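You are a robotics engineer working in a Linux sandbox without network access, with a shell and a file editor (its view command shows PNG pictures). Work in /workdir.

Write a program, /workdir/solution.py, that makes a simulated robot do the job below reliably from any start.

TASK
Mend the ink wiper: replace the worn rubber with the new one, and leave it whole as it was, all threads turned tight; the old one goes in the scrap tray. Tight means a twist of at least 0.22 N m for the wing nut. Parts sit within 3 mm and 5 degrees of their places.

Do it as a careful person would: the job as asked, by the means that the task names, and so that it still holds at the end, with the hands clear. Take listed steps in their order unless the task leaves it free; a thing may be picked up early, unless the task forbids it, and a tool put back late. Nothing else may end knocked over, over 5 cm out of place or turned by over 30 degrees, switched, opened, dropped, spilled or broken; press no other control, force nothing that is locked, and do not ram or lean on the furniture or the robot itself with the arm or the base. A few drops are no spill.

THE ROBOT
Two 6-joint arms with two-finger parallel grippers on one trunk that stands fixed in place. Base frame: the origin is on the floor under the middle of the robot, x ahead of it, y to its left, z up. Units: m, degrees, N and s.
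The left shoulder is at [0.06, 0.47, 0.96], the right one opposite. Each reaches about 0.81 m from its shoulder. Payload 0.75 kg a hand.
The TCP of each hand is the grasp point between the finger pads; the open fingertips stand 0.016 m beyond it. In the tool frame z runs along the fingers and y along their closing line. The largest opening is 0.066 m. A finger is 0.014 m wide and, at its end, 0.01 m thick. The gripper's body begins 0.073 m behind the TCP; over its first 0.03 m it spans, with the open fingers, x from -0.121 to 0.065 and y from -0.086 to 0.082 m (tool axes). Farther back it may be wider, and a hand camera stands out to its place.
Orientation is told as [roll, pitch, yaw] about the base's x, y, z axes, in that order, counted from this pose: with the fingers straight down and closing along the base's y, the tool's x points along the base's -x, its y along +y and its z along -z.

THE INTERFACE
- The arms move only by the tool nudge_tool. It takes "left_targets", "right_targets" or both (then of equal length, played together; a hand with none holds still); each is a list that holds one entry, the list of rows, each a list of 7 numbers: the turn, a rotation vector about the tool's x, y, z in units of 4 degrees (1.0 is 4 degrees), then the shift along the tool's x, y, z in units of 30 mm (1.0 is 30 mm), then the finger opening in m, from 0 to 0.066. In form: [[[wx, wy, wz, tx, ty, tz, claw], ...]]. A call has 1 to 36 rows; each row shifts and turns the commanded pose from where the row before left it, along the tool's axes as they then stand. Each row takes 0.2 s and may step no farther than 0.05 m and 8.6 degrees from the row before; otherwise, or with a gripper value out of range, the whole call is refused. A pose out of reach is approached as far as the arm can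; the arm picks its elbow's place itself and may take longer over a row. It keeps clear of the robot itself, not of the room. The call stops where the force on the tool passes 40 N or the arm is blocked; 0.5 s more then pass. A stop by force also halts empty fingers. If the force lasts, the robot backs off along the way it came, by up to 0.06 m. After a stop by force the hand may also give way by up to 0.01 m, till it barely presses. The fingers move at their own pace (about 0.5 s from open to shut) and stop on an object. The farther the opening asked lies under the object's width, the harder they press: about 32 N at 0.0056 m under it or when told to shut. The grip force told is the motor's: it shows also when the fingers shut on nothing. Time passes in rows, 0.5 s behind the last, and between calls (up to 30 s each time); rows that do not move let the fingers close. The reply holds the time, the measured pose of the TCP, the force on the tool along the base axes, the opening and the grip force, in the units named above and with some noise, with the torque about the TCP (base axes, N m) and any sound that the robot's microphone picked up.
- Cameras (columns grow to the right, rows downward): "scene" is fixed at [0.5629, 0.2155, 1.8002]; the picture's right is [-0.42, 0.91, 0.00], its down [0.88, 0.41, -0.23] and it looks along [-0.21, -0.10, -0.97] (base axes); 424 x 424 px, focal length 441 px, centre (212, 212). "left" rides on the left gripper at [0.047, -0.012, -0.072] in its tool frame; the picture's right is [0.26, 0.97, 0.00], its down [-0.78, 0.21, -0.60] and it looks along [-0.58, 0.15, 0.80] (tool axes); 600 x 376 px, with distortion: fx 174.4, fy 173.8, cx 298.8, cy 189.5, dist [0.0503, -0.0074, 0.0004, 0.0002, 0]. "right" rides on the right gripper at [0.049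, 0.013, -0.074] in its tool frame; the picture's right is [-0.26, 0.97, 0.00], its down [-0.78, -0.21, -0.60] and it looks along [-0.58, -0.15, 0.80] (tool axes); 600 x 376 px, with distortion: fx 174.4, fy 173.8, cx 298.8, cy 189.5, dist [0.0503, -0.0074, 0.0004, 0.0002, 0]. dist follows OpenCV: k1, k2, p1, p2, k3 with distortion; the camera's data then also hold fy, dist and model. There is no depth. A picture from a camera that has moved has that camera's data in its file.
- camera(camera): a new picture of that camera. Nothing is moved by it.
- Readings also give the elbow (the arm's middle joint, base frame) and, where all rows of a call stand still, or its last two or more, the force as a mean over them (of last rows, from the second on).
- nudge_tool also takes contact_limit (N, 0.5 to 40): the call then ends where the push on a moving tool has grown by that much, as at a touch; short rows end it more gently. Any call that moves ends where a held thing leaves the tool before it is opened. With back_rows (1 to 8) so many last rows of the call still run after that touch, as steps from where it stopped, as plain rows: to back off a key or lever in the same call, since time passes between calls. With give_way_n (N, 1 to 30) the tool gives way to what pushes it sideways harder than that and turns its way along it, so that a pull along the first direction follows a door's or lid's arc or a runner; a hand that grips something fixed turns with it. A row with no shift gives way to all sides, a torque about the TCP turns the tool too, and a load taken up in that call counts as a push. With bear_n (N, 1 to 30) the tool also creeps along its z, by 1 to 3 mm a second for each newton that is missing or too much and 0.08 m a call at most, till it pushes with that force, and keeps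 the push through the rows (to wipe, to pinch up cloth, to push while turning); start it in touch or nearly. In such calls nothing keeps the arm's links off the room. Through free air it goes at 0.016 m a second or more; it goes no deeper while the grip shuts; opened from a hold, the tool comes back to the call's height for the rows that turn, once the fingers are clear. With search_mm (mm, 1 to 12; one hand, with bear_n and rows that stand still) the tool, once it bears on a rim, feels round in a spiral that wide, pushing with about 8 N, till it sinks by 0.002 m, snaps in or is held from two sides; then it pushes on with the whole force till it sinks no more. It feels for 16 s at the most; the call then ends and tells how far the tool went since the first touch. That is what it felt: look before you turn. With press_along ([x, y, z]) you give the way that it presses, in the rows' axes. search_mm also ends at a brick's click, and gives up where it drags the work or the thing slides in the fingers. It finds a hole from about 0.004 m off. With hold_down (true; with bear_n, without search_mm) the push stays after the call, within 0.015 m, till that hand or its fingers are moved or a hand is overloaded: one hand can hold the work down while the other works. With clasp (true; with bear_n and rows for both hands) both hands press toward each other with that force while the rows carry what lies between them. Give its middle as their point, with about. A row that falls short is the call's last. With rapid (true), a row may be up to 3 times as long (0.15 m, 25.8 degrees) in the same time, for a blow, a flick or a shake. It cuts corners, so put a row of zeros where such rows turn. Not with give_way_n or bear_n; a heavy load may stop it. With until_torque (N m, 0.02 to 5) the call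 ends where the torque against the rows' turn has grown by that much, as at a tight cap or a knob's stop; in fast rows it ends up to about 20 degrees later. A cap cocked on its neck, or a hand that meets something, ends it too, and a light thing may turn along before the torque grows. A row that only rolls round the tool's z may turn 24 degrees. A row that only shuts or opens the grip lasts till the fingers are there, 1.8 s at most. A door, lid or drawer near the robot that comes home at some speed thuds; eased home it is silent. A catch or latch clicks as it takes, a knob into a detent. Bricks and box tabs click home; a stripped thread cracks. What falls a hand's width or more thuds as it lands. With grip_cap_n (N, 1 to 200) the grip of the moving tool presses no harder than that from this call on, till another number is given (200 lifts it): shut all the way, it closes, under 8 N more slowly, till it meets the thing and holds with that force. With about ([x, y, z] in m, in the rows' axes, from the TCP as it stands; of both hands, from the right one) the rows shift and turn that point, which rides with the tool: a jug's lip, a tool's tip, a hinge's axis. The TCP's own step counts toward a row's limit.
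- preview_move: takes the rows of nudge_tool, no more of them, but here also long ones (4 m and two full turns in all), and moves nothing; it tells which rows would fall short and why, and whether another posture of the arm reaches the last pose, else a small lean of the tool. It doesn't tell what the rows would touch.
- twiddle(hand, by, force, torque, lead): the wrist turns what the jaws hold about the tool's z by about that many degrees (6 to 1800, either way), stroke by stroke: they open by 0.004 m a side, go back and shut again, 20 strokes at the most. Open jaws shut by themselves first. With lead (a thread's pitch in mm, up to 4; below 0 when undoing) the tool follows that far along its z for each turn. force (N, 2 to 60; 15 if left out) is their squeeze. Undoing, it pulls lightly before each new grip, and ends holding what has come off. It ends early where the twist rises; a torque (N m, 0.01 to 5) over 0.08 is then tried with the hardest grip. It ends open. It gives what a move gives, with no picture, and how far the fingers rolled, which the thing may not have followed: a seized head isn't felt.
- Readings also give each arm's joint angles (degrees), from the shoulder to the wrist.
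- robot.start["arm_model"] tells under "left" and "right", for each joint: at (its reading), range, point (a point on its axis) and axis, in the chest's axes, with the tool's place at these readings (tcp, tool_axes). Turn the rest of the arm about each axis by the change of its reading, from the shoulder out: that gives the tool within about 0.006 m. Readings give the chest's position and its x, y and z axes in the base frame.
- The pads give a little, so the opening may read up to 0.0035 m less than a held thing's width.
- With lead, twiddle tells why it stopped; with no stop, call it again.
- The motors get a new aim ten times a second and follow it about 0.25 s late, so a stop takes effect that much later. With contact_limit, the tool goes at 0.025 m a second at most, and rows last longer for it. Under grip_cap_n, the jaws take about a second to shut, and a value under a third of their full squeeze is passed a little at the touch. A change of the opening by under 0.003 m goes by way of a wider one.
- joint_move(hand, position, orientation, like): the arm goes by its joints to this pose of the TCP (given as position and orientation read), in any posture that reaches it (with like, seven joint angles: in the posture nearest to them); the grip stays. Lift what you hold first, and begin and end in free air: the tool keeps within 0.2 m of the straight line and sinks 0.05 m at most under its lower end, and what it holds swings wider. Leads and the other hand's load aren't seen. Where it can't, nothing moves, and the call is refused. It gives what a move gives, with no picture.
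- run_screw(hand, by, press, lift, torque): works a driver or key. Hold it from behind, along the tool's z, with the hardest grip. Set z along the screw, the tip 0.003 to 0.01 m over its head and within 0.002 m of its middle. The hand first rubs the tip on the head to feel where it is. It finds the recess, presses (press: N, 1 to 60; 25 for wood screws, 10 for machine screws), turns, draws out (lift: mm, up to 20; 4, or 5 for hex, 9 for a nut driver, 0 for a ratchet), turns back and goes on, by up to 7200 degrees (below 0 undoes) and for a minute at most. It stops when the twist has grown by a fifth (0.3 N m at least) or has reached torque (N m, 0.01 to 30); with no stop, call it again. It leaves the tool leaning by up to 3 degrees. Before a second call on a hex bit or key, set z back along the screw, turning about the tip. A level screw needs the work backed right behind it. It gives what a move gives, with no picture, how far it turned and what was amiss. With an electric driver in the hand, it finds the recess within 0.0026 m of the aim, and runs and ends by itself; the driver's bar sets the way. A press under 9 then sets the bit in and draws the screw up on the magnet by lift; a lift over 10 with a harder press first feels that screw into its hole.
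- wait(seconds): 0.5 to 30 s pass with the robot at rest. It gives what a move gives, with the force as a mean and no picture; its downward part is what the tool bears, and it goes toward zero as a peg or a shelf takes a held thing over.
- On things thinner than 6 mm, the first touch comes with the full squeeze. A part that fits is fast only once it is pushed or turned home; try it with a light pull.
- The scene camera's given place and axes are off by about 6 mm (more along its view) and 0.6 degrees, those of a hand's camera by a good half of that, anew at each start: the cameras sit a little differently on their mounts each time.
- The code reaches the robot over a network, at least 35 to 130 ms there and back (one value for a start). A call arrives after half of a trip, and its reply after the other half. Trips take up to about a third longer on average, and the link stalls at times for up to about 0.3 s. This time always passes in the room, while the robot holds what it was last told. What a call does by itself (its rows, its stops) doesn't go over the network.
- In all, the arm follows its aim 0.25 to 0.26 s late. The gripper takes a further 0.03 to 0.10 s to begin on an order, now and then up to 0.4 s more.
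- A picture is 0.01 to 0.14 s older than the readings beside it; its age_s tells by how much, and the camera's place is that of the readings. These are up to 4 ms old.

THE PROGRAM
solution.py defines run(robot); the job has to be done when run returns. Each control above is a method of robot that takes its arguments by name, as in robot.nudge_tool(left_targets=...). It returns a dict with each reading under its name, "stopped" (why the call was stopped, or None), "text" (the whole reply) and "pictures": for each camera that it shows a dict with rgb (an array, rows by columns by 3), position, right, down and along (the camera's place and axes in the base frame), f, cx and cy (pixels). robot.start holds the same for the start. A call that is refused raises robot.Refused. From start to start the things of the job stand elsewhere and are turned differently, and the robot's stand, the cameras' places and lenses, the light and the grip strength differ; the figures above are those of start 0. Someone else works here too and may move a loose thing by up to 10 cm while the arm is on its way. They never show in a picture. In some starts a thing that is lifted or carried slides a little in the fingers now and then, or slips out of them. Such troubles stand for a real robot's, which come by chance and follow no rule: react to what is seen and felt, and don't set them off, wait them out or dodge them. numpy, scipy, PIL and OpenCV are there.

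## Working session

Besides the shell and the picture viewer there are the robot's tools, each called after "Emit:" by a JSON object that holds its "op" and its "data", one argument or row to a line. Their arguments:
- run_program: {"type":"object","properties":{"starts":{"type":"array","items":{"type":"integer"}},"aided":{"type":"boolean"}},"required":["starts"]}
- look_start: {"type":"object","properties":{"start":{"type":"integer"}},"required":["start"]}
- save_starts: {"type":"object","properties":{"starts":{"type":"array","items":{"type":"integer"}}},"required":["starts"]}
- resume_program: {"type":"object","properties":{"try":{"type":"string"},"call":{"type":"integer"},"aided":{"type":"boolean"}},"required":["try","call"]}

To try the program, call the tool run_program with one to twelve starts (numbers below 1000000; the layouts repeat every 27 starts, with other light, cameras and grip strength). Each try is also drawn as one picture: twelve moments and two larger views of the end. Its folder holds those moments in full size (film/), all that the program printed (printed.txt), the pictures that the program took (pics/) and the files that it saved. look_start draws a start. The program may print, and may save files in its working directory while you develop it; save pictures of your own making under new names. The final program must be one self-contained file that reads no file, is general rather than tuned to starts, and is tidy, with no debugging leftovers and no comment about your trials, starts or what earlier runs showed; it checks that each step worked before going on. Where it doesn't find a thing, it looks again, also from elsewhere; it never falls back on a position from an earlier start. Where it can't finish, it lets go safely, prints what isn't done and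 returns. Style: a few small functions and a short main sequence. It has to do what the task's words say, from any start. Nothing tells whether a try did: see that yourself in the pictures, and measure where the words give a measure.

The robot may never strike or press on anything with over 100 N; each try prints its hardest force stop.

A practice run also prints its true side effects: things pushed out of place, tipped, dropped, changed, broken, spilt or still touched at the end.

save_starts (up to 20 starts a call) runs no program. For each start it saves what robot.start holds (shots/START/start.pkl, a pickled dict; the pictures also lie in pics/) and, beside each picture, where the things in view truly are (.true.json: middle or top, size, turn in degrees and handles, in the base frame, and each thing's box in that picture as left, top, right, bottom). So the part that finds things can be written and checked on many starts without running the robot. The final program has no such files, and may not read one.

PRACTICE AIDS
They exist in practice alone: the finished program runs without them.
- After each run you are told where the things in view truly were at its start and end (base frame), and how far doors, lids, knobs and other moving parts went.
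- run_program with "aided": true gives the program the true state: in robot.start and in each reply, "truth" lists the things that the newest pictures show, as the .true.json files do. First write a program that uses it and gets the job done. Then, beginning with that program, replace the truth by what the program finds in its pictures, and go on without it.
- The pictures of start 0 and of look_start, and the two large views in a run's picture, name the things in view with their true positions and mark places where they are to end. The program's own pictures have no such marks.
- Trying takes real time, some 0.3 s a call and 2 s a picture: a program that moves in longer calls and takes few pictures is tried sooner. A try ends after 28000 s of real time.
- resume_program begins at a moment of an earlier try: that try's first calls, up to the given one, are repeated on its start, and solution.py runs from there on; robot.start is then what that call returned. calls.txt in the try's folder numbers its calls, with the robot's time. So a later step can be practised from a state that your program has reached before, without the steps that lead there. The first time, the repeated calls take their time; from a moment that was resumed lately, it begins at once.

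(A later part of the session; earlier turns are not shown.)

```bash
cd /workdir/dev; cat p4_bench.py p5_plan.py
```

```text
# ---------------------------------------------------------------- grips

Grip = namedtuple('Grip', 'pose width cost')  # the pose is the tool's, in the frame of what it holds
WINGS, AROUND = .0335, .046  # across a nut's wing tips, and the opening that passes round them
SLACK = .012  # how much wider than a thing the fingers open round it


def strip_grip(box, along, lean, flip, cant, rise):
    """A grip across a strip: so far toward the camera's side, leaning that way, and canted sideways."""
    (_, near, bottom), (_, far, _) = box[:2]
    height = .0008 + rise + .005 * abs(np.sin(np.radians(lean))) - (far - near) / 2 * abs(np.sin(np.radians(cant)))
    pose = shift(0, (near + far) / 2, bottom + height) @ turn('z', flip) @ shift(x=-along) @ turn('yx', (-lean, cant))
    cost = 20 * abs(along - .01) + abs(lean) / 25 + abs(cant) / 4 + 200 * rise
    return Grip(pose @ DOWN @ shift(-.003, 0, -TIP), far - near, cost)


def strip_grips(box, places=(.01, -.005, .025, -.02, .04, -.035, .055, -.05)):
    """The grips on a strip, the two plain ones first; each with its canted forms."""
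    return [[strip_grip(box, *basic, *form) for form in product((0, 7, -7, 14, -14), (0, .003))]
            for basic in product(places, (0, 10, 20, 28, -12), (0, 180))]


NUT_GRIPS = [[Grip(shift(z=.015) @ turn('z', flip) @ turn('y', -lean) @ shift(z=.007) @ DOWN, WINGS, lean / 25)]
             for lean in (0, 14, 28) for flip in (90, -90)]
HANDLE_GRIPS = sum(strip_grips(HANDLE[3]._replace(low=(-.09, .031, BED + .001)), (.01, -.005)), [])
CLAMPED_GRIPS = sum(strip_grips(placed(BAR, z=BED + THICK)[0], (.01, -.005)), [])


def hand_points(opening):
    """Points on the underside of the hand, in the tool frame."""
    rows = (((-2, 8), (0, 2), 16), ((-6, 10), (0, 6), 7), ((-12, 13), (0, 14), -11),
            ((0, 11), (22, 34, 46), -13), ((18, -20), (16, 46), -24))
    finger = [(x, y, z) for xs, ys, z in rows for x in xs for y in ys]
    return np.vstack([*both_fingers(finger, opening), list(product((-.121, .065), (-.086, .086), [-.073]))])


# ---------------------------------------------------------------- the bench: what lies where, and where there is room

MAP, MAP_HALF, MAP_GRAIN = shift(.5, 0, BENCH), (.32, .6), .002


def footprint(boxes, margin=0):
    """Points all over the ground that a body covers."""
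    low, high = np.min([b.low for b in boxes], 0) - margin, np.max([b.high for b in boxes], 0) + margin
    return np.array(list(product(*(np.linspace(a, b, int((b - a) / .01) + 2) for a, b in zip(low[:2], high[:2])), [0])))


def spread(poses, points):
    """The same points in each of many poses."""
    return points @ np.swapaxes(poses[..., :3, :3], -1, -2) + poses[..., None, :3, 3]


def cells(points):
    return np.round((points[..., :2] - MAP[:2, 3] + MAP_HALF) / MAP_GRAIN).astype(np.int32)


def under(image, points):
    """What a map holds under these points."""
    column, row = np.moveaxis(np.clip(cells(points), 0, np.subtract(image.shape[::-1], 1)), -1, 0)
    return image[row, column]


def relief(bodies, margin):
    """A map of the heights of these bodies, each widened by a margin."""
    image = np.full([int(2 * h / MAP_GRAIN + 1.5) for h in MAP_HALF[::-1]], BENCH)
    tops = [apply(pose, list(product((x0 - margin, x1 + margin), (y0 - margin, y1 + margin), [z1])))
            for boxes, pose in bodies for (x0, y0, _), (x1, y1, z1), *_ in boxes]
    for top in sorted(tops, key=lambda corners: corners[:, 2].max()):
        cv2.fillConvexPoly(image, cv2.convexHull(cells(top)), top[:, 2].max())
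    return image


class Part:
    """A thing on the bench; one with a seat belongs there on the handle."""

    def __init__(self, name, boxes, weight=0, seat=None, mounted=False):
        self.name, self.boxes, self.weight, self.seat, self.mounted = name, boxes, weight, seat, mounted
        self.grips = [] if seat is None else NUT_GRIPS if boxes is NUT else strip_grips(boxes[0])
        self.pose, self.tight = None, False


class Bench:
    """All that is known of the things on the bench."""

    def __init__(self):
        self.wiper = Part('wiper', HANDLE, 4)
        self.worn = Part('worn rubber', WORN, .8, shift(z=BED), True)
        self.new = Part('new rubber', NEW, .8, shift(z=BED))
        self.bar = Part('clamp bar', BAR, 1, shift(z=BED + THICK), True)
        self.nuts = [Part('wing nut', NUT, 0, shift(x, 0, SEATED), True) for x in (-STUD, STUD)]
        self.tray, self.board = Part('scrap tray', TRAY), Part('spares board', BOARD)
        self.parts = [self.wiper, self.tray, self.new, self.board, self.worn, self.bar, *self.nuts]
        self.clutter, self.edge = None, None

    def shape(self, part, *but):
        """A thing's boxes; the wiper's are those of the handle with all that is on it."""
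        on_it = [p for p in self.parts if p.mounted and part is self.wiper and p not in but]
        return part.boxes + [box for p in on_it for box in placed(p.boxes, *p.seat[:3, 3])]

    def place(self, part):
        return self.wiper.pose @ part.seat if part.mounted else part.pose

    def bodies(self, *but):
        return [(self.shape(p, *but), p.pose) for p in self.parts if not (p.pose is None or p.mounted or p in but)]

    def seek(self, view, part, reach, swing, grain=.002, height=None):
        """Where a part shows best in a picture, near its last known pose if it has one; and how well."""
        plane = shift(.45, 0, BENCH + .012 * (part is self.new))
        if part.pose is not None:
            plane = flat(part.pose, height or part.pose[2, 3])
        if part.boxes is NUT:
            return fit_nut(view, plane, reach, min(swing, 90), self.bodies(part))[:2]
        pose, match = search(view, self.shape(part), plane, reach, swing, grain)
        return right_way_round(view, pose) if part.boxes is NEW else pose, match

    def update(self, view, parts):
        """Bring these things' poses up to date from a wide picture; return those that it does not show."""
        missing = []
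        for part in parts:
            faint = part is self.board or part.boxes is NUT
            still = 0 if part.pose is None else self.seek(view, part, .016, 4)[1]
            if still < (.25 if faint else .6):
                pose, match = self.seek(view, part, (.24, .5) if part.pose is None else .15, 180, .004)
                if match > max(still + .2, .15 if part is self.board else .35):
                    part.pose = pose
                    part.pose = self.seek(view, part, .008, 4)[0]
                elif still < .3:
                    missing.append(part)
        return missing

    def locate(self, view, part, others, leeway=UNSURE):
        """A thing's exact pose in a near picture, sought first close to where it was and then farther round."""
        best, boxes, least = Fit(part.pose, 0, 0, None), self.shape(part), 20 if leeway is SURE else 40
        heights = [BENCH] if part.seat is None else [part.pose[2, 3], BENCH, BENCH + .008, BENCH + .018, BENCH + .027]
        for (reach, swing), height in product(((.025, 12), (.14, 180)), heights):
            if part.boxes is NUT:
                fit = fit_nut(view, flat(part.pose, height), reach, 90, others)
                fits = [fit] if np.abs(under(relief(others, 0), apply(fit.pose, RING * .008)) - height).min() < .003 else []
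            else:
                found = self.seek(view, part, reach, swing, reach / 70 + .0016, height)[0]
                tilts = (0, 16, -16) if part.seat is not None and best.share < .7 else (0,)
                fits = [fit_edges(view, boxes, guess, others, leeway)
                        for guess in [part.pose] + [found @ turn('x', a) for a in tilts]]
            best = max([best, *fits], key=lambda fit: fit.share * fit.count)
            if best.share > (.45 if part.boxes is NUT else .7) and best.count > least:
                return best.pose
        if best.share < (.35 if part.boxes is NUT else .5) or best.count < least:
            raise Trouble(f'the {part.name} is not where it was')
        return best.pose

    def chart(self, view):
        """Mark what is neither bare bench nor a known thing; the things as first found tell how near the bench comes."""
        rgb, known = plan(view, MAP, MAP_HALF, MAP_GRAIN)
        level = rgb.mean(-1)
        tint = rgb / (level[..., None] + 30)
        odd = np.ptp(tint - np.median(tint[known], 0), axis=-1) > .2
        odd |= level < .6 * cv2.medianBlur(np.clip(level, 0, 255).astype(np.uint8), 41)
        self.clutter = ~known | ((cv2.blur(1. * odd, (5, 5)) > .35) & (relief(self.bodies(), .02) == BENCH))
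        self.edge = self.edge or min(apply(p.pose, footprint(p.boxes))[:, 0].min()
                                     for p in (self.wiper, self.tray, self.board) if p.pose is not None)

    def apart(self, part, margin):
        """Whether a part lies off the wiper by this margin."""
        ground = relief([(self.shape(self.wiper, part), self.wiper.pose)], margin)
        return not part.mounted and under(ground, apply(part.pose, footprint(part.boxes))).max() == BENCH

    def scrapped(self):
        """Whether the worn rubber lies within the tray's walls."""
        points = apply(inv(self.tray.pose) @ self.place(self.worn), footprint(WORN))
        return (np.abs(points) < (.117, .057, .02)).all()

    def rests(self, part, poses, margin):
        """Those of these poses at which a part lies level and clear on the bench or the board, set down there."""
        ground = relief(self.bodies(part), 0)
        ground[self.clutter | (relief(self.bodies(part, self.board), 0) > BENCH)] = np.nan
        base = spread(poses, footprint(part.boxes))[..., 0]
        poses = poses[(base.min(1) > self.edge - .01) & (base.mean(1) > self.edge + .025)]
        heights = under(ground, spread(poses, footprint(self.shape(part), margin)))
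        poses[:, 2, 3] = heights[:, 0]
        return poses[(np.ptp(heights, axis=1) == 0) & (heights[:, 0] < BENCH + .01)]

    def spots(self, part):
        """Free poses for a part all over the bench."""
        places = np.array([shift(x, y) for x in np.arange(self.edge, .68, .015) for y in np.arange(-.45, .55, .015)])
        middle = shift(*-footprint(part.boxes).mean(0))
        turns = range(0, 180, 45) if part.boxes is NUT else range(0, 360, 15)
        return np.vstack([self.rests(part, places @ turn('z', a) @ middle, .012) for a in turns])

    def hindrances(self, part, margin):
        """The heights that the hand must keep over while it holds a part, with this margin round the other things."""
        nuts = [(NUT, self.wiper.pose @ nut.seat) for nut in self.nuts if margin > .005 and part is not self.wiper]
        return relief(self.bodies(part) + nuts, margin) - .004

    def at_wiper(self, part):
        """The same for work on the wiper itself, whose shape is known closely."""
        wiper = relief([(self.shape(self.wiper, part), self.wiper.pose)], .001)
        return np.maximum(relief(self.bodies(part, self.wiper), .005) - .004, np.where(wiper > BENCH, wiper - .001, 0))
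# ---------------------------------------------------------------- choosing arms, grips and places

Leg = namedtuple('Leg', 'arm grip goal last')


def holds(arms, poses, grips, heights):
    """What each hold costs, by pose and by (arm, grip); infinite where the hand cannot be."""
    table = np.full((len(poses), len(arms), len(grips)), np.inf)
    for g, grip in enumerate(grips):
        tools = np.reshape(poses, (-1, 4, 4)) @ grip.pose
        efforts = np.transpose([arm.effort(tools) for arm in arms])
        rows = np.flatnonzero(np.isfinite(efforts).any(1))
        points = spread(tools[rows], hand_points(grip.width + SLACK))
        rows = rows[(points[..., 2] > under(heights, points)).all(1)]
        table[rows, :, g] = efforts[rows] + grip.cost / 2
    return table.reshape(len(poses), len(arms) * len(grips))


def takes(bench, arms, part):
    """For each arm with each grip, what taking a part costs, and the grip's best form; it is canted only toward level."""
    here, forms = bench.place(part), sum(part.grips, [])
    heights = bench.at_wiper(part) if part.mounted else bench.hindrances(part, .003)
    heights[heights < here[2, 3] - .001] = 0
    costs = holds(arms, [here], forms, heights).reshape(len(arms), -1)
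    costs[:, [abs((here @ form.pose)[2, 1]) > abs(here[2, 1]) + .02 for form in forms]] = np.inf
    costs = costs.reshape(len(arms) * len(part.grips), -1)
    return costs.min(1), [(arm, grips[k]) for (arm, grips), k in zip(product(arms, part.grips), costs.argmin(1))]


def tray_goals(tray):
    """Poses at which the worn rubber may be let go in the tray, the lowest and most central first."""
    places = sorted(product((0, .012, -.012), (0, .007, -.007), (0, 6, -6), (0, 180)), key=lambda p: np.count_nonzero(p[:3]))
    return [tray @ shift(x, y, z) @ turn('z', a + b) @ shift(*-footprint(WORN).mean(0))
            for z in (.008, .018, .028) for x, y, a, b in places]


def endings(bench, arms, part, grips):
    """Where a part is to end, and what it costs to bring it there with each arm and grip."""
    if part is bench.worn:
        goals = tray_goals(bench.tray.pose)
        return goals, holds(arms, goals, grips, bench.hindrances(part, .005)) + .02 * np.arange(len(goals))[:, None]
    goals = [bench.wiper.pose @ part.seat @ turn('z', a) for a in ((0, 90) if part.boxes is NUT else (0,))]
    costs = np.array([grip.cost for _ in arms for grip in grips])
    if part.boxes is NUT:
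        costs[costs > .3] = np.inf
    return goals, holds(arms, goals, grips, bench.at_wiper(part)) + costs


def next_leg(bench, arms, part, park=False):
    """The first leg of a part's cheapest way to its end, by free spots where the grip or the hand must change.

    With park, that leg ends on a spot out of the way. If a hand holds the part, it begins in that grip.
    """
    grips, spots = [forms[0] for forms in part.grips], bench.spots(part)
    holder = next((arm for arm in arms if arm.held is part), None)
    if park:
        spots = spots[np.linalg.norm(spots[:, :2, 3] - bench.place(part)[:2, 3], axis=1) > .06]
    if holder:
        grips += [plain_grip(holder), present_grip(holder)]
        options, first = list(product(arms, grips)), np.full((len(arms), len(grips)), np.inf)
        first[arms.index(holder), -2:] = 15, 0
    else:
        first, options = takes(bench, arms, part)
    goals, ends = endings(bench, arms, part, grips)
    between = np.min([holds(arms, spots, grips, bench.hindrances(part, margin)) + cost
                      for margin, cost in ((.035, 0), (.02, .7), (.008, 2))], 0)
    detour = 2 + 2 * np.linalg.norm(spots[:, :3, 3] - bench.wiper.pose[:3, 3], axis=1) + 40 * (spots[:, 2, 3] - BENCH)
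    to_go = ends.min(0)
    for _ in range(3):
        onward = (between + to_go).min(1, initial=np.inf) + detour
        to_go = np.minimum(to_go, (between + onward[:, None]).min(0, initial=np.inf))
    onward = (between + to_go).min(1, initial=np.inf) + detour
    if park:
        ends, onward = ends + np.inf, np.minimum(onward, 15 + detour) + 6 * np.maximum(.22 - np.abs(spots[:, 1, 3]), 0)
    total = np.vstack([ends, between + onward[:, None]]) + first.ravel()
    if not np.isfinite(total.min()):
        raise NoWay(f'there is no way to move the {part.name}')
    place, option = np.unravel_index(total.argmin(), total.shape)
    return Leg(*options[option], [*goals, *spots][place], place < len(goals))


def plain_grip(arm):
    """The uncanted grip that is most like the one that an arm has on its part."""
    pose = inv(arm.hold)
    grips = [forms[0] for forms in arm.held.grips] or HANDLE_GRIPS + CLAMPED_GRIPS
    return min(grips, key=lambda grip: gap(grip.pose, pose) + angle(grip.pose, pose) / 900)


def present_grip(arm):
    """The grip that an arm has on its part, set upright and no lower than planned; if it is canted, it costs more."""
    pose, like = inv(arm.hold), plain_grip(arm)
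    cant = np.degrees(np.arctan(pose[2, 1] / pose[2, 2]))
    pose = shift(z=max(like.pose[2, 3] - pose[2, 3], 0)) @ pose @ turn('x', -cant)
    return Grip(pose, like.width, like.cost + 8 * (abs(cant) > 4.5))


def nut_effort(arm, nuts):
    """An arm's effort in turning nuts at these poses."""
    tools = shift(z=.025) @ nuts
    tools[..., :3, :3] = (turn('z', -45 * np.sign(arm.shoulder[1])) @ DOWN)[:3, :3]
    return arm.effort(tools)


def station_cost(bench, arms, parts, wipers):
    """How hard it is to work on these parts, the first above all, at these poses of the wiper.

    Any arm may take a nut or the bar; a rubber is best taken by the arm on the side of where it goes or comes from.
    """
    costs = []
    for part in parts:
        side = {bench.worn: bench.tray, bench.new: bench.new}.get(part)
        hands = [min(arms, key=lambda arm: np.linalg.norm(arm.shoulder - side.pose[:3, 3]))] if side else arms
        if part.boxes is NUT:
            ways = [2 * nut_effort(arm, wipers @ part.seat) for arm in hands]
        else:
            ways = [arm.effort(wipers @ (part.seat @ grip.pose)) + grip.cost
                    for arm in hands for grip, *_ in part.grips if abs(grip.pose[0, 3]) < .02]
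        costs.append(np.min(ways, 0))
    return costs[0] + np.minimum(costs[1:], 7).sum(0)


def wiper_leg(bench, arms, cost):
    """The short move of the wiper that is best by this cost of its pose, or None if it lies well enough."""
    wiper, steps, now = bench.wiper, np.arange(-.12, .121, .01), cost(bench.wiper.pose[None])[0]
    if now < 2.5:
        return None
    goals = np.array([shift(x, y) @ wiper.pose @ turn('z', a) for x, y, a in product(steps, steps, range(-56, 57, 8))])
    goals = bench.rests(wiper, goals, .006)
    goals = goals[goals[:, 2, 3] == BENCH]
    grips = HANDLE_GRIPS + (CLAMPED_GRIPS if all(nut.mounted for nut in bench.nuts) else [])
    first = holds(arms, [wiper.pose], grips, bench.at_wiper(wiper))
    grips = [grips[g] for g in np.argsort(first.reshape(len(arms), -1), axis=1)[:, :12].ravel()]
    total = holds(arms, [wiper.pose], grips, bench.at_wiper(wiper))
    total = total + holds(arms, goals, grips, bench.hindrances(wiper, .005))
    loose = [(part.boxes, part.pose) for part in (bench.new, bench.bar, *bench.nuts) if not part.mounted]
    crowded = under(relief(loose, .03), spread(goals, footprint(bench.shape(wiper)))).max(1) > BENCH
    way = [10 * gap(goal, wiper.pose) + angle(goal, wiper.pose) / 90 for goal in goals]
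    total = total / 2 + (cost(goals) + way + 3 * crowded)[:, None]
    if total.min(initial=np.inf) + 2 >= now:
        return None
    place, option = np.unravel_index(total.argmin(), total.shape)
    return Leg(*list(product(arms, grips))[option], goals[place], True)
```

```bash
cd /workdir/dev; cat p6_job.py
```

```text
# ---------------------------------------------------------------- looking at things and moving them


class Hands:
    """The two arms at the bench."""

    def __init__(self, robot):
        self.robot, self.bench = robot, Bench()
        self.arms = [Arm(robot, side) for side in ('left', 'right')]

    @property
    def holder(self):
        return next((arm for arm in self.arms if arm.held), None)

    def retire(self, *but):
        """Take the empty hands out of the way."""
        for arm in self.arms:
            if not arm.held and (arm.adrift or (arm not in but and gap(arm.pose, arm.aside) > .05)):
                arm.stow()

    def survey(self, *sought):
        """Look over the whole bench; what is sought and does not show there is looked for with the hands' cameras."""
        bench = self.bench
        self.retire()
        view = View(self.robot.camera(camera='scene')['pictures']['scene'])
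        loose = [part for part in bench.parts if not part.mounted and not self.holds(part)]
        missing = bench.update(view, [part for part in loose if part.boxes is not NUT or part in sought])
        missing = [part for part in missing if part in sought]
        for across, arm in product((.15, .38), self.arms):
            if missing and not self.holder:
                self.retire(arm)
                arm.go(arm.rolled(shift(.32, across * np.sign(arm.shoulder[1]), BENCH + .2) @ DOWN, 0), OPEN)
                missing = bench.update(arm.look(), missing)
        for part in missing:
            if part.pose is None:
                raise Trouble(f'the {part.name} was not found')
        bench.chart(view)

    def holds(self, part):
        return any(arm.held is part for arm in self.arms)

    def overlook(self, arm, part):
        """Bring a hand to where its camera has a good view of a thing."""
        self.retire(arm)
        place = self.bench.place(part)
        pose = arm.rolled(shift(*place[:3, 3]) @ DOWN, 0) @ shift(x=.02)
        arm.travel(arm.toward(pose, BENCH + .11), OPEN)

    def use(self, arm):
        """Clear the way for an arm; before its first work, true up its camera and its readings at the wiper."""
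        self.retire(arm)
        if not arm.anchored:
            self.overlook(arm, self.bench.wiper)
            arm.calibrate()
            known = self.bench.wiper.pose
            seen = self.bench.locate(arm.look(), self.bench.wiper, self.bench.bodies(self.bench.wiper))
            arm.anchor(seen, known if gap(seen, known) < .035 and angle(seen, known) < 12 else flat(seen, BENCH))
            arm.anchored = True

    def others(self, arm, part):
        """What may hide a part from a hand's camera."""
        others = self.bench.bodies(part, arm.held)
        if arm.held and arm.held is not part:
            others.append((HELD_NUT if arm.held.boxes is NUT else self.bench.shape(arm.held), arm.pose @ arm.hold))
        return others

    def inspect(self, arm, part, leeway=UNSURE, view=None):
        """Find a thing, or the wiper if it is on it, with a hand's camera; wiper and tray also tell what is level."""
        view, part = view or arm.look(), self.bench.wiper if part.mounted else part
        part.pose = seen = self.bench.locate(view, part, self.others(arm, part), leeway)
        if part.seat is None and angle(seen, flat(seen, BENCH)) < 8:
            part.pose = flat(seen, BENCH)
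            arm.anchor(seen, part.pose)
            view.pose = arm.pose @ arm.mount
        return view

    def regard(self, arm, view):
        """See how the held part lies in the fingers."""
        part, guess, others = arm.held, arm.pose @ arm.hold, self.others(arm, arm.held)
        if part.boxes is NUT:
            fit = fit_nut(view, guess, .004, 20, others)
        else:
            square = arm.pose @ inv(plain_grip(arm).pose)
            fits = (fit_edges(view, self.bench.shape(part), pose, others, (.006, .002, .003, .04, .1, .02))
                    for pose in (guess, square, guess @ shift(.008), guess @ shift(-.008)))
            fit = max(fits, key=lambda f: f.share * f.count)
        if fit.share > .45:
            arm.hold = inv(arm.pose) @ fit.pose
        elif part.boxes is not NUT or arm.width < WINGS - .005:
            raise Trouble(f'the {part.name} does not sit in the fingers as it should')

    def close_on(self, arm, part, width):
        """Shut the fingers on a part and check by their opening that they have it."""
        hold = inv(arm.pose) @ self.bench.place(part)
        arm.grip(0)
        if not width - .0045 < arm.width < width + .003:
            raise Trouble(f'the fingers did not close on the {part.name}')
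        arm.held, arm.hold = part, hold

    def let_go(self, arm):
        """Open the fingers from what they hold, and rise from it."""
        part = arm.held
        part.pose = arm.pose @ arm.hold
        arm.grip(min(arm.width + SLACK + .002, OPEN))
        arm.creep(shift(z=.016) @ arm.pose, .004)
        arm.go(arm.toward(arm.pose, arm.pose[2, 3] + .045), pace=.02)

    def take(self, arm, part, grip):
        """Pick a part up in this grip; give up if it turns out to lie elsewhere than was planned for."""
        self.use(arm)
        planned = self.bench.place(part)
        for height in (.06, .022):
            target = self.bench.place(part) @ grip.pose
            arm.travel(arm.toward(target, target[2, 3] + height), min(grip.width + SLACK, OPEN))
            self.inspect(arm, part)
            if gap(planned, self.bench.place(part)) > .012 or angle(planned, self.bench.place(part)) > 12:
                return
        target = self.bench.place(part) @ grip.pose
        arm.centre(target)
        if part.boxes is NUT:
            target = self.feel_ground(arm, part, grip)
        for side in (0, .004, -.004):
            if side:
                arm.creep(shift(z=.004) @ arm.pose)
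                arm.centre(target @ shift(y=side))
            if not arm.alight(target @ shift(y=side)):
                break
        else:
            raise Trouble(f'the fingers met something over the {part.name}')
        self.close_on(arm, part, grip.width)
        arm.hold = shift(y=side) @ arm.hold
        self.lift(arm, STUD_TOP - part.seat[2, 3] + .006 if part.mounted else .01)

    def feel_ground(self, arm, nut, grip):
        """Touch what a loose nut stands on, so that a last look from there tells exactly where to grip."""
        ground = nut.pose[2, 3]
        if arm.creep(shift(z=-.014) @ nut.pose @ grip.pose):
            tip = apply(arm.pose, (0, 0, TIP))[2]
            if abs(ground - tip) > .008:
                raise Trouble('the fingers met something beside the wing nut')
            arm.offset[2] += ground - tip
        arm.creep(shift(z=.004) @ arm.pose)
        nut.pose = fit_nut(arm.look(), nut.pose, .005, 20, self.bench.bodies(nut)).pose
        return nut.pose @ grip.pose

    def lift(self, arm, height):
        """Draw the held part straight up, then look at how it lies in the fingers."""
        part = arm.held
        part.mounted, part.pose = False, self.bench.place(part)
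        arm.creep(shift(z=height) @ arm.pose)
        self.regard(arm, arm.look())

    def lay(self, arm, goal):
        """Set the held part down at a pose, by touch."""
        part, target = arm.held, goal @ present_grip(arm).pose
        arm.travel(arm.toward(target, target[2, 3] + .012))
        if arm.creep(shift(z=-.012) @ arm.aim(goal)) and (arm.pose @ arm.hold)[2, 3] > goal[2, 3] + .012:
            raise Trouble(f'the {part.name} met something on its way down')
        self.let_go(arm)
        part.pose = flat(part.pose, goal[2, 3])
        self.inspect(arm, part)

    def scrap(self, arm):
        """Lay the worn rubber in the tray, after a look at that from beside it, and see how it lies."""
        bench, part = self.bench, arm.held
        goal = next_leg(bench, self.arms, part).goal
        beside = (arm.toward(goal @ shift(y=y) @ inv(arm.hold), CRUISE + .02) for y in (-.09, .09))
        arm.travel(min(beside, key=lambda pose: gap(pose, arm.pose) - 2 * abs((inv(goal) @ pose)[1, 3])))
        self.regard(arm, self.inspect(arm, bench.tray, FAIR))
        leg = next_leg(bench, self.arms, part)
        target = leg.goal @ inv(arm.hold)
        if leg.last:
            arm.travel(arm.toward(target, max(target[2, 3] + .03, BENCH + .06)))
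            arm.creep(arm.aim(leg.goal), .004)
            self.let_go(arm)
            part.pose = flat(part.pose, BENCH + .004)
            self.inspect(arm, part)

    def hover(self, arm, goal, leeway=SURE):
        """Bring the held part to a pose over the wiper, look at both from there, and centre it."""
        wiper = self.bench.wiper
        target = wiper.pose @ goal @ inv(arm.hold)
        if leeway is not SURE:
            arm.travel(arm.toward(target, target[2, 3]))
        elif near(arm.pose, target, .015, 3):
            arm.creep(arm.aim(wiper.pose @ goal), .004)
        else:
            arm.go(shift(z=.006) @ target, pace=.012)
        self.regard(arm, self.inspect(arm, wiper, leeway))
        if leeway is SURE:
            arm.centre(arm.aim(wiper.pose @ goal))

    def seat(self, arm):
        """Slip the held strip over the studs and down to its seat; as it hides the wiper, look first from beside it."""
        part, wiper = arm.held, self.bench.wiper
        self.hover(arm, shift(0, -.045, STUD_TOP + .02), FAIR)
        self.hover(arm, shift(z=STUD_TOP + .008))
        for x, y in np.array([(0, 0), (0, 0), (1, 0), (-1, 0), (0, 1), (0, -1), (2, 0), (-2, 0)]) / 1000:
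            self.hover(arm, shift(x, y, STUD_TOP + .003))
            arm.creep(arm.aim(wiper.pose @ shift(x, y, -.003) @ part.seat), .002)
            if (arm.pose @ arm.hold)[2, 3] < BENCH + part.seat[2, 3] + .004:
                self.let_go(arm)
                return self.check_seat(arm, part)
        raise Trouble(f'the {part.name} does not go over the studs')

    def check_seat(self, arm, part):
        """See whether a loose strip near the wiper lies on its seat."""
        bench = self.bench
        view = self.inspect(arm, part)
        part.mounted = near(part.pose, bench.wiper.pose @ part.seat, .012, 8)
        if part.mounted:
            seen = inv(arm.pose) @ part.pose
            self.inspect(arm, bench.wiper, view=view)
            part.pose = arm.pose @ seen
            part.mounted = near(part.pose, bench.place(part), .003, 5)

    def examine(self, part):
        """Look closely at a part with the nearer hand."""
        arm = min(self.arms, key=lambda a: np.linalg.norm(a.shoulder - self.bench.place(part)[:3, 3]))
        self.use(arm)
        self.overlook(arm, part)
        if part.mounted or part.seat is None or part.boxes is NUT:
            self.inspect(arm, part)
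        else:
            self.check_seat(arm, part)

    def shift_wiper(self, cost):
        """Carry the wiper to where this cost of its pose is low, if it does not lie well enough."""
        wiper = self.bench.wiper
        for _ in range(4):
            if not wiper_leg(self.bench, self.arms, cost):
                return
            self.examine(wiper)
            if leg := wiper_leg(self.bench, self.arms, cost):
                self.take(leg.arm, wiper, leg.grip)
            if self.holds(wiper):
                way = np.array([blend(wiper.pose, leg.goal, k / 8) for k in range(1, 8)])
                if len(self.bench.rests(wiper, way, 0)) == len(way):
                    leg.arm.go(shift(z=.012) @ leg.goal @ inv(leg.arm.hold), pace=.012)
                self.lay(leg.arm, leg.goal)


def near(A, B, distance, degrees):
    return gap(A, B) < distance and angle(A, B) < degrees
```

```bash
cd /workdir/dev; cat p7_nuts.py p8_main.py z_log.py mkdev.sh mk.sh
```

```text
# ---------------------------------------------------------------- the wing nuts


class Threads(Hands):
    """The hands' work on the wing nuts."""

    def size_up(self, arm, nut, doubt):
        """See how a nut on its stud points and how high it stands; within the doubt, the counted height holds."""
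        view, bench = self.inspect(arm, nut), self.bench
        fit = fit_nut(view, bench.place(nut), 0, 90, bench.bodies(nut), free=(2, 5))
        if fit.share < .3:
            nut.pose, nut.mounted = flat(fit.pose, BENCH), False
            raise Trouble('a wing nut is not on its stud')
        seat = inv(bench.wiper.pose) @ fit.pose
        height = np.clip(nut.seat[2, 3], seat[2, 3] - doubt, seat[2, 3] + doubt)
        nut.seat = flat(seat, max(height, SEATED))

    def over_nut(self, arm, nut, sense, across=0):
        """The tool's pose on a nut's wings that leaves the most roll in this sense; +1 undoes."""
        poses = [self.bench.place(nut) @ turn('z', across) @ grip.pose for grip, in NUT_GRIPS[:2]]
        return min((p for p in poses if abs(arm.roll_for(p)) < ROLL - 3), key=lambda p: sense * arm.roll_for(p))

    def approach(self, nut, sense, across=0):
        """Bring the open fingers of the better arm to just over a nut on its stud."""
        self.examine(nut)
        arm = min(self.arms, key=lambda a: nut_effort(a, self.bench.place(nut)))
        if np.isinf(nut_effort(arm, self.bench.place(nut))):
            raise NoWay('a wing nut is out of reach')
        self.use(arm)
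        target = arm.rolled(self.over_nut(arm, nut, sense), 0)
        for height in (.045, .024):
            arm.travel(arm.toward(target, target[2, 3] + height), AROUND, target[2, 3] + height)
            self.size_up(arm, nut, .002)
            target = self.over_nut(arm, nut, sense, across)
        arm.centre(target)
        return arm

    def stroke(self, arm, nut, sense, look, **options):
        """Grip a nut by its wing tips and give it up to half a turn; tell whether the torque limit ended that."""
        arm.face(self.over_nut(arm, nut, sense), AROUND)
        if look:
            self.size_up(arm, nut, .001)
        if arm.alight(self.over_nut(arm, nut, sense), .0008):
            raise Trouble('the fingers met something over a wing nut')
        self.close_on(arm, nut, WINGS)
        return self.wind(arm, nut, np.clip(arm.roll + 180 * sense, -160, 160), **options)

    def wind(self, arm, nut, end, **options):
        """Roll the held nut on its thread, pressing the wiper down, and keep count of its height."""
        start = arm.roll
        arm.press(10 if nut.seat[2, 3] < FREE - .002 else 5)
        stopped = arm.spin(end, 0, **options)
        nut.seat = shift(z=PITCH * (arm.roll - start) / 360) @ nut.seat @ turn('z', arm.roll - start)
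        arm.hold = inv(arm.pose) @ self.bench.place(nut)
        return stopped

    def comes_off(self, arm, nut):
        """Try whether the held nut lifts off its stud; if the wiper comes along, set it down again."""
        arm.press(0)
        arm.creep(shift(z=.008) @ arm.pose)
        nut.mounted = False
        self.inspect(arm, self.bench.wiper)
        nut.pose = arm.pose @ arm.hold
        nut.mounted = (inv(self.bench.wiper.pose) @ nut.pose)[2, 3] < FREE + .004
        if nut.mounted:
            arm.creep(shift(z=-.008) @ arm.pose)
        return not nut.mounted

    def unscrew(self, nut):
        """Turn a nut till it comes off in the fingers."""
        arm = self.approach(nut, 1)
        for count in range(30):
            self.stroke(arm, nut, 1, count % 3 == 1 or nut.seat[2, 3] > FREE - .0012)
            if (nut.seat[2, 3] > FREE - .0003 or count > 15) and self.comes_off(arm, nut):
                return self.lift(arm, .006)
            arm.grip(AROUND)
        raise Trouble('a wing nut does not come off')

    def start_nut(self, arm):
        """Set the held nut on its stud, with the wiper's end in the camera's sight, and give it a first long turn."""
        nut, wiper = arm.held, self.bench.wiper
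        stud = shift(nut.seat[0, 3], 0, FREE)
        tools = (inv(wiper.pose) @ arm.rolled(wiper.pose @ stud @ inv(arm.hold), roll) for roll in (150, 110, 70))
        stud = stud @ turn('z', heading(next(t for t in tools if t[0, 0] * np.sign(stud[0, 3]) > -.8) @ arm.hold))
        self.hover(arm, shift(z=.035) @ stud, FAIR)
        self.hover(arm, shift(z=.012) @ stud)
        for _ in range(4):
            self.hover(arm, shift(z=.004) @ stud)
            arm.creep(arm.aim(wiper.pose @ stud @ shift(z=-.005)), .002)
            self.regard(arm, self.inspect(arm, wiper))
            if np.abs(arm.miss(arm.aim(wiper.pose @ stud))[:2]).max() < .001:
                break
        nut.seat, nut.mounted = stud, True
        self.wind(arm, nut, -160, pace=12)
        self.let_go(arm)

    def run_down(self, nut):
        """Turn a nut down its stud till it meets the bar."""
        arm = self.approach(nut, -1)
        for count in range(24):
            late = nut.seat[2, 3] < SEATED + .0017
            stopped = self.stroke(arm, nut, -1, count % 2 == 0, pace=7 if late else 22, until_torque=.12)
            arm.grip(AROUND)
            if stopped and nut.seat[2, 3] < SEATED + .002:
                return arm.creep(shift(z=.016) @ arm.pose, .004)
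            if count > 5 and nut.seat[2, 3] > FREE - .0016:
                break
        raise Trouble('a wing nut does not run down its thread')

    def tighten(self, nut):
        """Grip a nut across its wings, lean on its hub, and turn till the wrist's give shows ample torque."""
        nut.seat = flat(nut.seat, SEATED)
        arm = self.approach(nut, -1, 90)
        target = self.over_nut(arm, nut, -1, 90)
        arm.grip(.01)
        arm.creep(target, .002)
        self.close_on(arm, nut, .005)
        arm.press(17)
        for _ in range(30):
            arm.send([arm.command - np.radians([0, 0, 0, 0, 0, 2])])
            if arm.roll - np.degrees(arm.command[5]) > 2.4:
                break
        else:
            raise Trouble('a wing nut does not get tight')
        arm.spin(np.degrees(arm.command[5]) - 8, 0, pace=3)
        self.let_go(arm)
        nut.tight = True
# ---------------------------------------------------------------- the repair


class Job(Threads):
    """The steps of the repair; each may be begun again after a mishap."""

    def bring(self, part, done, park=False):
        """Move a part toward its end, or with park out of the way, leg by leg till it is seen to be done."""
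        for _ in range(8):
            if not self.holds(part):
                self.examine(part)
                if done():
                    return
                leg = next_leg(self.bench, self.arms, part, park)
                self.take(leg.arm, part, leg.grip)
            if self.holds(part):
                leg = next_leg(self.bench, self.arms, part, park)
                if not leg.last:
                    self.lay(leg.arm, leg.goal)
                else:
                    (self.scrap if part is self.bench.worn else self.start_nut if part.boxes is NUT else self.seat)(leg.arm)
                if not self.holds(part) and done():
                    return
        raise Trouble(f'the {part.name} does not get to its place')

    def put_by(self, part):
        if part.boxes is NUT and part.mounted:
            self.unscrew(part)
        self.bring(part, lambda: self.bench.apart(part, .02 if part is self.bench.new else .004), park=True)

    def throw_out(self, part):
        self.bring(part, self.bench.scrapped)

    def remove(self, part):
        """Throw a part out; while other parts are in the way of that, put it by."""
        try:
            self.throw_out(part)
        except NoWay:
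            self.put_by(part)

    def fit(self, part):
        self.bring(part, lambda: part.mounted)

    def fasten(self, nut):
        if nut.mounted and nut.seat[2, 3] > SEATED + .002:
            self.unscrew(nut)
        if not nut.mounted:
            self.fit(nut)
        self.run_down(nut)
        self.tighten(nut)

    def make_room(self, part, rank):
        """Lay aside another loose part: of those near this one or near the middle of the bench, the one of this rank."""
        bench, places = self.bench, (self.bench.place(part), shift(self.bench.edge + .07, 0, BENCH))
        loose = [p for p in (bench.new, bench.bar, *bench.nuts) if not p.mounted and p is not part]
        if loose:
            other = sorted(loose, key=lambda p: min(gap(p.pose, place) for place in places))[rank % len(loose)]
            old = other.pose
            self.bring(other, lambda: gap(other.pose, old) > .05, park=True)

    def free_hands(self):
        """After a mishap, open the fingers unless they still carry something, and raise them."""
        for arm in self.arms:
            if arm.held and not arm.held.mounted:
                arm.held.pose = flat(arm.pose @ arm.hold, BENCH)
            if not arm.held or arm.held.mounted or arm.width < .015:
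                arm.grip(arm.opening or min(max(arm.width + SLACK, .02), OPEN))
            if arm.pose[2, 3] < CRUISE - .01:
                arm.creep(shift(z=.024) @ arm.pose, .004)
                arm.go(arm.toward(arm.pose, max(CRUISE, arm.pose[2, 3])), pace=.015)

    def set_down(self):
        """Lay down what a hand still carries."""
        if arm := self.holder:
            part = arm.held
            self.lay(arm, part.pose if part.seat is None else next_leg(self.bench, self.arms, part, True).goal)

    def lower(self):
        """As a last resort, let what a hand still carries down where it is."""
        if arm := self.holder:
            arm.creep(shift(z=BENCH + TIP - arm.pose[2, 3]) @ arm.pose)
            self.let_go(arm)

    def persist(self, step, part, cost=None):
        """Do a step on a part after a fresh look and with the wiper at hand; after a mishap, begin it again."""
        blocked = 0
        for attempt in range(10):
            try:
                if attempt:
                    self.free_hands()
                    if attempt % 2 == 0 or not self.holds(part):
                        self.set_down()
                self.survey(self.bench.wiper, part)
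                if blocked and not self.holder:
                    self.make_room(part, blocked - 1)
                if cost and not self.holder:
                    self.shift_wiper(cost)
                step(part)
                for arm in self.arms:
                    arm.snags.clear()
                return
            except (Trouble, self.robot.Refused) as trouble:
                print('Beginning again:', trouble)
                blocked = blocked + 1 if isinstance(trouble, NoWay) else 0
                for arm in self.arms:
                    arm.snags.append(arm.pose)
        raise Trouble(f'the work on the {part.name} keeps failing')

    def withdraw(self):
        """Let go of everything and take the hands away."""
        for action in (self.free_hands, self.set_down, self.lower, self.free_hands, self.retire):
            try:
                action()
            except (Trouble, self.robot.Refused) as trouble:
                print('While withdrawing:', trouble)


def run(robot):
    job = Job(robot)
    bench, arms = job.bench, job.arms
    steps = [*((job.put_by, nut) for nut in bench.nuts), (job.put_by, bench.bar), (job.remove, bench.worn),
             (job.fit, bench.new), (job.fit, bench.bar), *((job.fasten, nut) for nut in bench.nuts),
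             (job.throw_out, bench.worn)]
    try:
        job.survey(bench.wiper, bench.tray, bench.new)
        home = bench.wiper.pose
        if not bench.apart(bench.new, .02):
            job.persist(job.put_by, bench.new)
        while steps:
            parts = list(dict.fromkeys(part for _, part in steps[:-1]))
            job.persist(*steps[0], parts and (lambda poses: station_cost(bench, arms, parts, poses)))
            steps.pop(0)
        job.persist(job.examine, bench.wiper, lambda poses: np.array([200 * gap(p, home) + angle(p, home) / 4 for p in poses]))
        print('The wiper is mended.')
    except (Trouble, robot.Refused) as trouble:
        print(f'Stopped: {trouble}. Not done:', ', '.join(f'{step.__name__} {part.name}' for step, part in steps))
    job.withdraw()
# ---- development logging (not part of the final program)
import pickle, functools, time as _time, traceback
np.set_printoptions(suppress=True,linewidth=220,precision=1)
LOG=open('log.txt','w'); DEPTH=[0]; J=[None]; SHOTS=[]; SENDS=[]; CALLS=[0]; TRUTH={}; LAST=[None]; CLOCK=[0]
def six(T): return np.r_[T[:3,3]*1000,np.degrees(rotvec(T))].round(1)
def log(*a): LOG.write(f'{CLOCK[0]:4.0f} c{CALLS[0]:<4d}'+' '*DEPTH[0]+' '.join(map(str,a))+'\n'); LOG.flush()
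def nm(x): return x.side if isinstance(x,Arm) else x.name+('' if x.boxes is not NUT else str(int(x.seat[0,3]>0))) if isinstance(x,Part) else f'g{x.cost:.1f}' if isinstance(x,Grip) else str(x) if isinstance(x,(int,float,bool)) else getattr(x,'__name__','')
def tpose(t):
    dy={'wiper handle':None,'worn rubber':.0115,'new rubber':.0115}.get(t['name'],0)
    return shift(*t['centre'])@turn('z',t['yaw'])@shift(y=dy or 0)
def trs(*names): return ' '.join(f"{t['name'].split()[0]}{(np.array(t['centre'])*1000).round(1)}y{t.get('yaw')}t{t.get('tilt')}" for n in names for t in TRUTH.get(n,[]))
class Spy:
    def __init__(s,r): s.r=r; s.start=SAVED['start'] if RESUME else r.start; s.Refused=r.Refused
    def __getattr__(s,k):
        f=getattr(s.r,k)
        def g(**kw):
            CALLS[0]+=1; rep=f(**kw); LAST[0]=rep; CLOCK[0]=rep.get('t',CLOCK[0])
            if rep.get('truth'):
                for n in {t['name'] for t in rep['truth']}: TRUTH[n]=[t for t in rep['truth'] if t['name']==n]
            if rep.get('stopped'): log('STOP',rep['stopped'][:110])
            for l in rep.get('text','').split('\n'):
                if 'sound' in l or 'heard' in l: log('SOUND',l[:100])
            return rep
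        return g
def traced(cls,name,after=None,before=True):
    f=getattr(cls,name)
    @functools.wraps(f)
    def g(self,*a,**k):
        if before: log(name,*[nm(x) for x in a]); DEPTH[0]+=1
        try: r=f(self,*a,**k)
        except Trouble as e:
            if not getattr(e,'told',0): log('TROUBLE',e); e.told=1
            raise
        finally: DEPTH[0]-=before
        if after: log(name,'->',after(self,r,*a))
        return r
    setattr(cls,name,g)
for n in 'survey take lay scrap seat examine unscrew start_nut run_down tighten approach free_hands'.split(): traced(Job,n)
_persist=Job.persist
def persist(self,step,part,cost=None):
    J[0]=self; STEP[0]+=1
    if RESUME and STEP[0]<SAVED['step']: return
    if RESUME and STEP[0]==SAVED['step']:
        for p,d in zip(self.bench.parts,SAVED['parts']): p.__dict__.update(d)
        for a,d in zip(self.arms,SAVED['arms']): a.__dict__.update(d)
        self.bench.edge=SAVED['edge']; CALLS[0]=SAVED['call']
    pickle.dump(dict(step=STEP[0],call=CALLS[0],edge=self.bench.edge,first=FIRST,start={k:v for k,v in self.robot.start.items() if k!='truth'},parts=[{k:getattr(p,k) for k in('pose','seat','mounted','tight')} for p in self.bench.parts],arms=[{k:getattr(a,k) for k in('skew','offset','bias','mount','adrift','anchored','calibrated','command','opening','q','read','width')} for a in self.arms]),open(f'state{CALLS[0]}.pkl','wb'))
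    log('=====',step.__name__,nm(part)); return _persist(self,step,part,cost)
Job.persist=persist
STEP=[0]; FIRST=[]; SAVED=pickle.load(open(RESUME,'rb')) if RESUME else None
_survey=Job.survey
def survey(self,*s):
    if RESUME and not STEP[0]:
        for p,q in zip(self.bench.parts,SAVED['first']): p.pose=q
    else: _survey(self,*s)
    if not FIRST: FIRST.extend(p.pose for p in self.bench.parts)
Job.survey=survey
def plain(x): return [plain(y) for y in x] if isinstance(x,(list,tuple)) else {k:plain(v) for k,v in x.items()} if isinstance(x,dict) else x
FIT=[None]
_fe,_fn=fit_edges,fit_nut
def fit_edges(*a,**k): f=_fe(*a,**k); FIT.append(f); return f
def fit_nut(*a,**k): f=_fn(*a,**k); FIT.append(f); return f
def best():
    fs=[f for f in FIT if f]; FIT.clear()
    if not fs: return ''
    f=max(fs,key=lambda f:f.share*f.count); return f's{f.share:.2f} n{f.count:.0f} k{len(fs)}'+('' if f.doubt is None else f' d{(f.doubt[:3]*1000).round(2).tolist()}')
_locate=Bench.locate
def locate(self,view,part,others,*a):
    FIT.clear(); SHOTS[-1]['fits'].append(('locate',part.name,self.shape(part),part.pose,others,view.pose))
    try: p=_locate(self,view,part,others,*a)
    except Trouble: log('locate failed',nm(part),best()); raise
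    SHOTS[-1]['found'].append((self.shape(part),p,view.pose)); log('locate',nm(part),six(inv(part.pose)@p),best(),*([six(p)[[0,1,2,5]],trs(part.name)] if part is not self.wiper else [])); return p
Bench.locate=locate
_regard=Job.regard
def regard(self,arm,view):
    FIT.clear(); h=arm.hold; SHOTS[-1]['fits'].append(('regard',arm.held.name,self.bench.shape(arm.held),arm.pose@h,self.others(arm,arm.held),view.pose))
    try: _regard(self,arm,view)
    finally:
        SHOTS[-1]['found'].append((self.bench.shape(arm.held),arm.pose@arm.hold,view.pose))
        log('regard',six(inv(h)@arm.hold),best(),'rel',six(inv(self.bench.wiper.pose)@arm.pose@arm.hold),'true',rel(arm.held))
Job.regard=regard
def rel(part):
    if 'wiper handle' not in TRUTH or part.name not in TRUTH: return ''
    w=TRUTH['wiper handle'][0]; W=shift(*w['centre'][:2],BENCH)@turn('z',w['yaw'])@shift(y=-.02375)
    return ' '.join(f"{six(inv(W)@tpose(t))[[0,1,2,5]]}t{t['tilt']}" for t in TRUTH[part.name])
traced(Job,'size_up',lambda s,r,arm,nut,d: f'{six(nut.seat)[[2,5]]} fit z {(FIT[-1].pose[2,3]-BENCH)*1000:.1f} s{FIT[-1].share:.2f} true {rel(nut)}',False)
traced(Job,'wind',lambda s,r,arm,nut,*a: f'{r} roll {arm.roll:.0f} z {nut.seat[2,3]*1000:.1f} w{arm.width*1000:.1f} T{arm.reply[arm.side+"_torque"][2]} F{arm.reply[arm.side+"_wrist_force"]}',False)
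traced(Job,'close_on',lambda s,r,arm,*a: f'w{arm.width*1000:.1f}',False) if 0 else None
traced(Job,'comes_off',lambda s,r,arm,nut: f'{r} {six(inv(s.bench.wiper.pose)@nut.pose)} true {rel(nut)}',False)
traced(Job,'check_seat',lambda s,r,arm,p: f'{p.mounted} {six(inv(s.bench.wiper.pose)@p.pose)} true {rel(p)}',False)
traced(Job,'let_go',lambda s,r,arm: '',False)
_let=Job.let_go
def let_go(self,arm):
    log('release lead',round(arm.roll-np.degrees(arm.command[5]),2),'T',arm.reply[arm.side+'_torque'][2],'F',arm.reply[arm.side+'_wrist_force'],'w',arm.width); _let.__wrapped__(self,arm)
Job.let_go=let_go
_close=Job.close_on
def close_on(self,arm,part,width):
    try: _close(self,arm,part,width)
    finally:
        if not (part.boxes is NUT and part.mounted and width>.01 and arm.held): log('closed',f'w{arm.width*1000:.1f}',six(inv(self.bench.place(part))@arm.pose)[:3])
Job.close_on=close_on
_creep=Arm.creep
def creep(self,target,pace=.003):
    z=self.pose[2,3]; r=_creep(self,target,pace); log('creep',f'{(z-BENCH)*1000:.1f}>{(self.pose[2,3]-BENCH)*1000:.1f} of {(target[2,3]-BENCH)*1000:.1f}','TOUCH' if r else '',(self.miss(target)*(1000,1000,57)).round(1),f'tilt{np.degrees(np.arccos(min(1,self.pose[:3,2]@target[:3,2]))):.1f} b{np.degrees(self.bias[1:3]).round(2).tolist()}'); return r
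Arm.creep=creep
_look=Arm.look
def look(self):
    v=_look(self); SHOTS.append(dict(call=CALLS[0],side=self.side,tool=self.pose,mount=self.mount,width=self.width,fits=[],found=[],truth=LAST[0].get('truth'))); return v
Arm.look=look
traced(Arm,'calibrate',lambda s,r: f'{s.calibrated}',False)
_wl=wiper_leg
def wiper_leg(bench,arms,cost):
    r=_wl(bench,arms,cost)
    if r: log('wiper_leg',nm(r.arm),nm(r.grip),six(inv(bench.wiper.pose)@r.goal))
    return r
_nl=next_leg
def next_leg(bench,arms,part,park=False):
    r=_nl(bench,arms,part,park); log('leg',nm(r.arm),nm(r.grip),six(r.goal)[[0,1,2,5]],r.last); return r
_upd=Bench.update
def update(self,view,parts):
    old=[p.pose for p in parts]; m=_upd(self,view,parts)
    for p,o in zip(parts,old):
        if p.pose is not o: log('update',nm(p),six(p.pose)[[0,1,2,5]],trs(p.name))
    if m: log('missing',*map(nm,m))
    return m
Bench.update=update
_send=Arm.send
def send(self,commands,opening=None,**o):
    r=_send(self,commands,opening,**o); import sys
    SENDS.append(dict(call=CALLS[0],t=CLOCK[0],by=sys._getframe(1).f_code.co_name,side=self.side,command=self.command,q=self.q,J=self.forward(self.q)[1],F=self.reply[self.side+'_wrist_force'],T=self.reply[self.side+'_torque'],load=self.load,sag=self.sag(self.q),bias=self.bias.copy(),z=self.pose[2,3],held=self.held.name if self.held else ''))
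    if DETAIL and self.pose[2,3]<BENCH+.065 and J[0]:
        import sys; w=TRUTH['wiper handle'][0]
        log('  .',sys._getframe(1).f_code.co_name,((self.pose[:3,3]-(0,0,BENCH))*1000).round(1),'lean',(self.pose[:2,2]*57.3).round(1),f'r{self.roll:.0f} w{self.width*1000:.0f} lead',np.degrees(self.command-self.q).round(2).tolist(),'F',self.reply[self.side+'_wrist_force'],'W',(np.array(w['centre'])*1000).round(1),w['yaw'],w['tilt'])
    return r
Arm.send=send
_run=run
def run(robot):
    t=_time.time()
    try: _run(Spy(robot))
    except KeyboardInterrupt: pass
    except Exception: log(traceback.format_exc()[-900:]); print('crashed')
    log('END real',round(_time.time()-t)); pickle.dump(plain(SHOTS),open('shots.pkl','wb')); pickle.dump(SENDS,open('sends.pkl','wb'))
#!/bin/bash
# usage: mkdev.sh [resume state file or -] [detail 0/1] [extra files]
cd /workdir/dev; r=${1:--}; [ "$r" = - ] && echo "RESUME=None" > z_cfg.py || echo "RESUME='/workdir/runs/$r'" > z_cfg.py; echo "DETAIL=${2:-0}" >> z_cfg.py
./mk.sh p1_base.py p2_vision.py p2b_fingers.py p2c_nut.py p3_arm.py p4_bench.py p5_plan.py p6_job.py p7_nuts.py p8_main.py z_cfg.py z_log.py "${@:3}"; python lint.py
#!/bin/bash
cd /workdir/dev; out=../solution.py; : > $out
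for f in "$@"; do cat $f >> $out; printf '\n\n' >> $out; done
python -m py_compile $out
```

```bash
cd /workdir; ls runs | tail -12; ls runs/027_start38; cat runs/027_start38/log.txt | grep -n -i -E "TROUBLE|=====|STOP|SOUND|END" | head -60
```

```text
026_start26
026_start5
026_start7
026_start8
027_start29
027_start32
027_start34
027_start36
027_start38
027_start39
027_start45
027_start49
calls.txt
film.png
log.txt
printed.txt
sends.pkl
shots.pkl
solution.py
state247.pkl
state440.pkl
state488.pkl
state5.pkl
state546.pkl
state624.pkl
state686.pkl
state928.pkl
6:  10 c5   ===== put_by wing nut0
81: 289 c247 ===== put_by wing nut1
139: 517 c440 ===== put_by clamp bar
157: 579 c488 ===== remove worn rubber
179: 660 c546 ===== fit new rubber
211: 747 c624 ===== fit clamp bar
239: 828 c686 ===== fasten wing nut0
302:1107 c875  STOP stopped in row 27 (left hand): the torque grew by the amount asked; the commanded pose is now the measured one
317:1168 c928 ===== fasten wing nut1
351:1260 c1008  TROUBLE a wing nut is not on its stud
404:1425 c1114END real 1456
```

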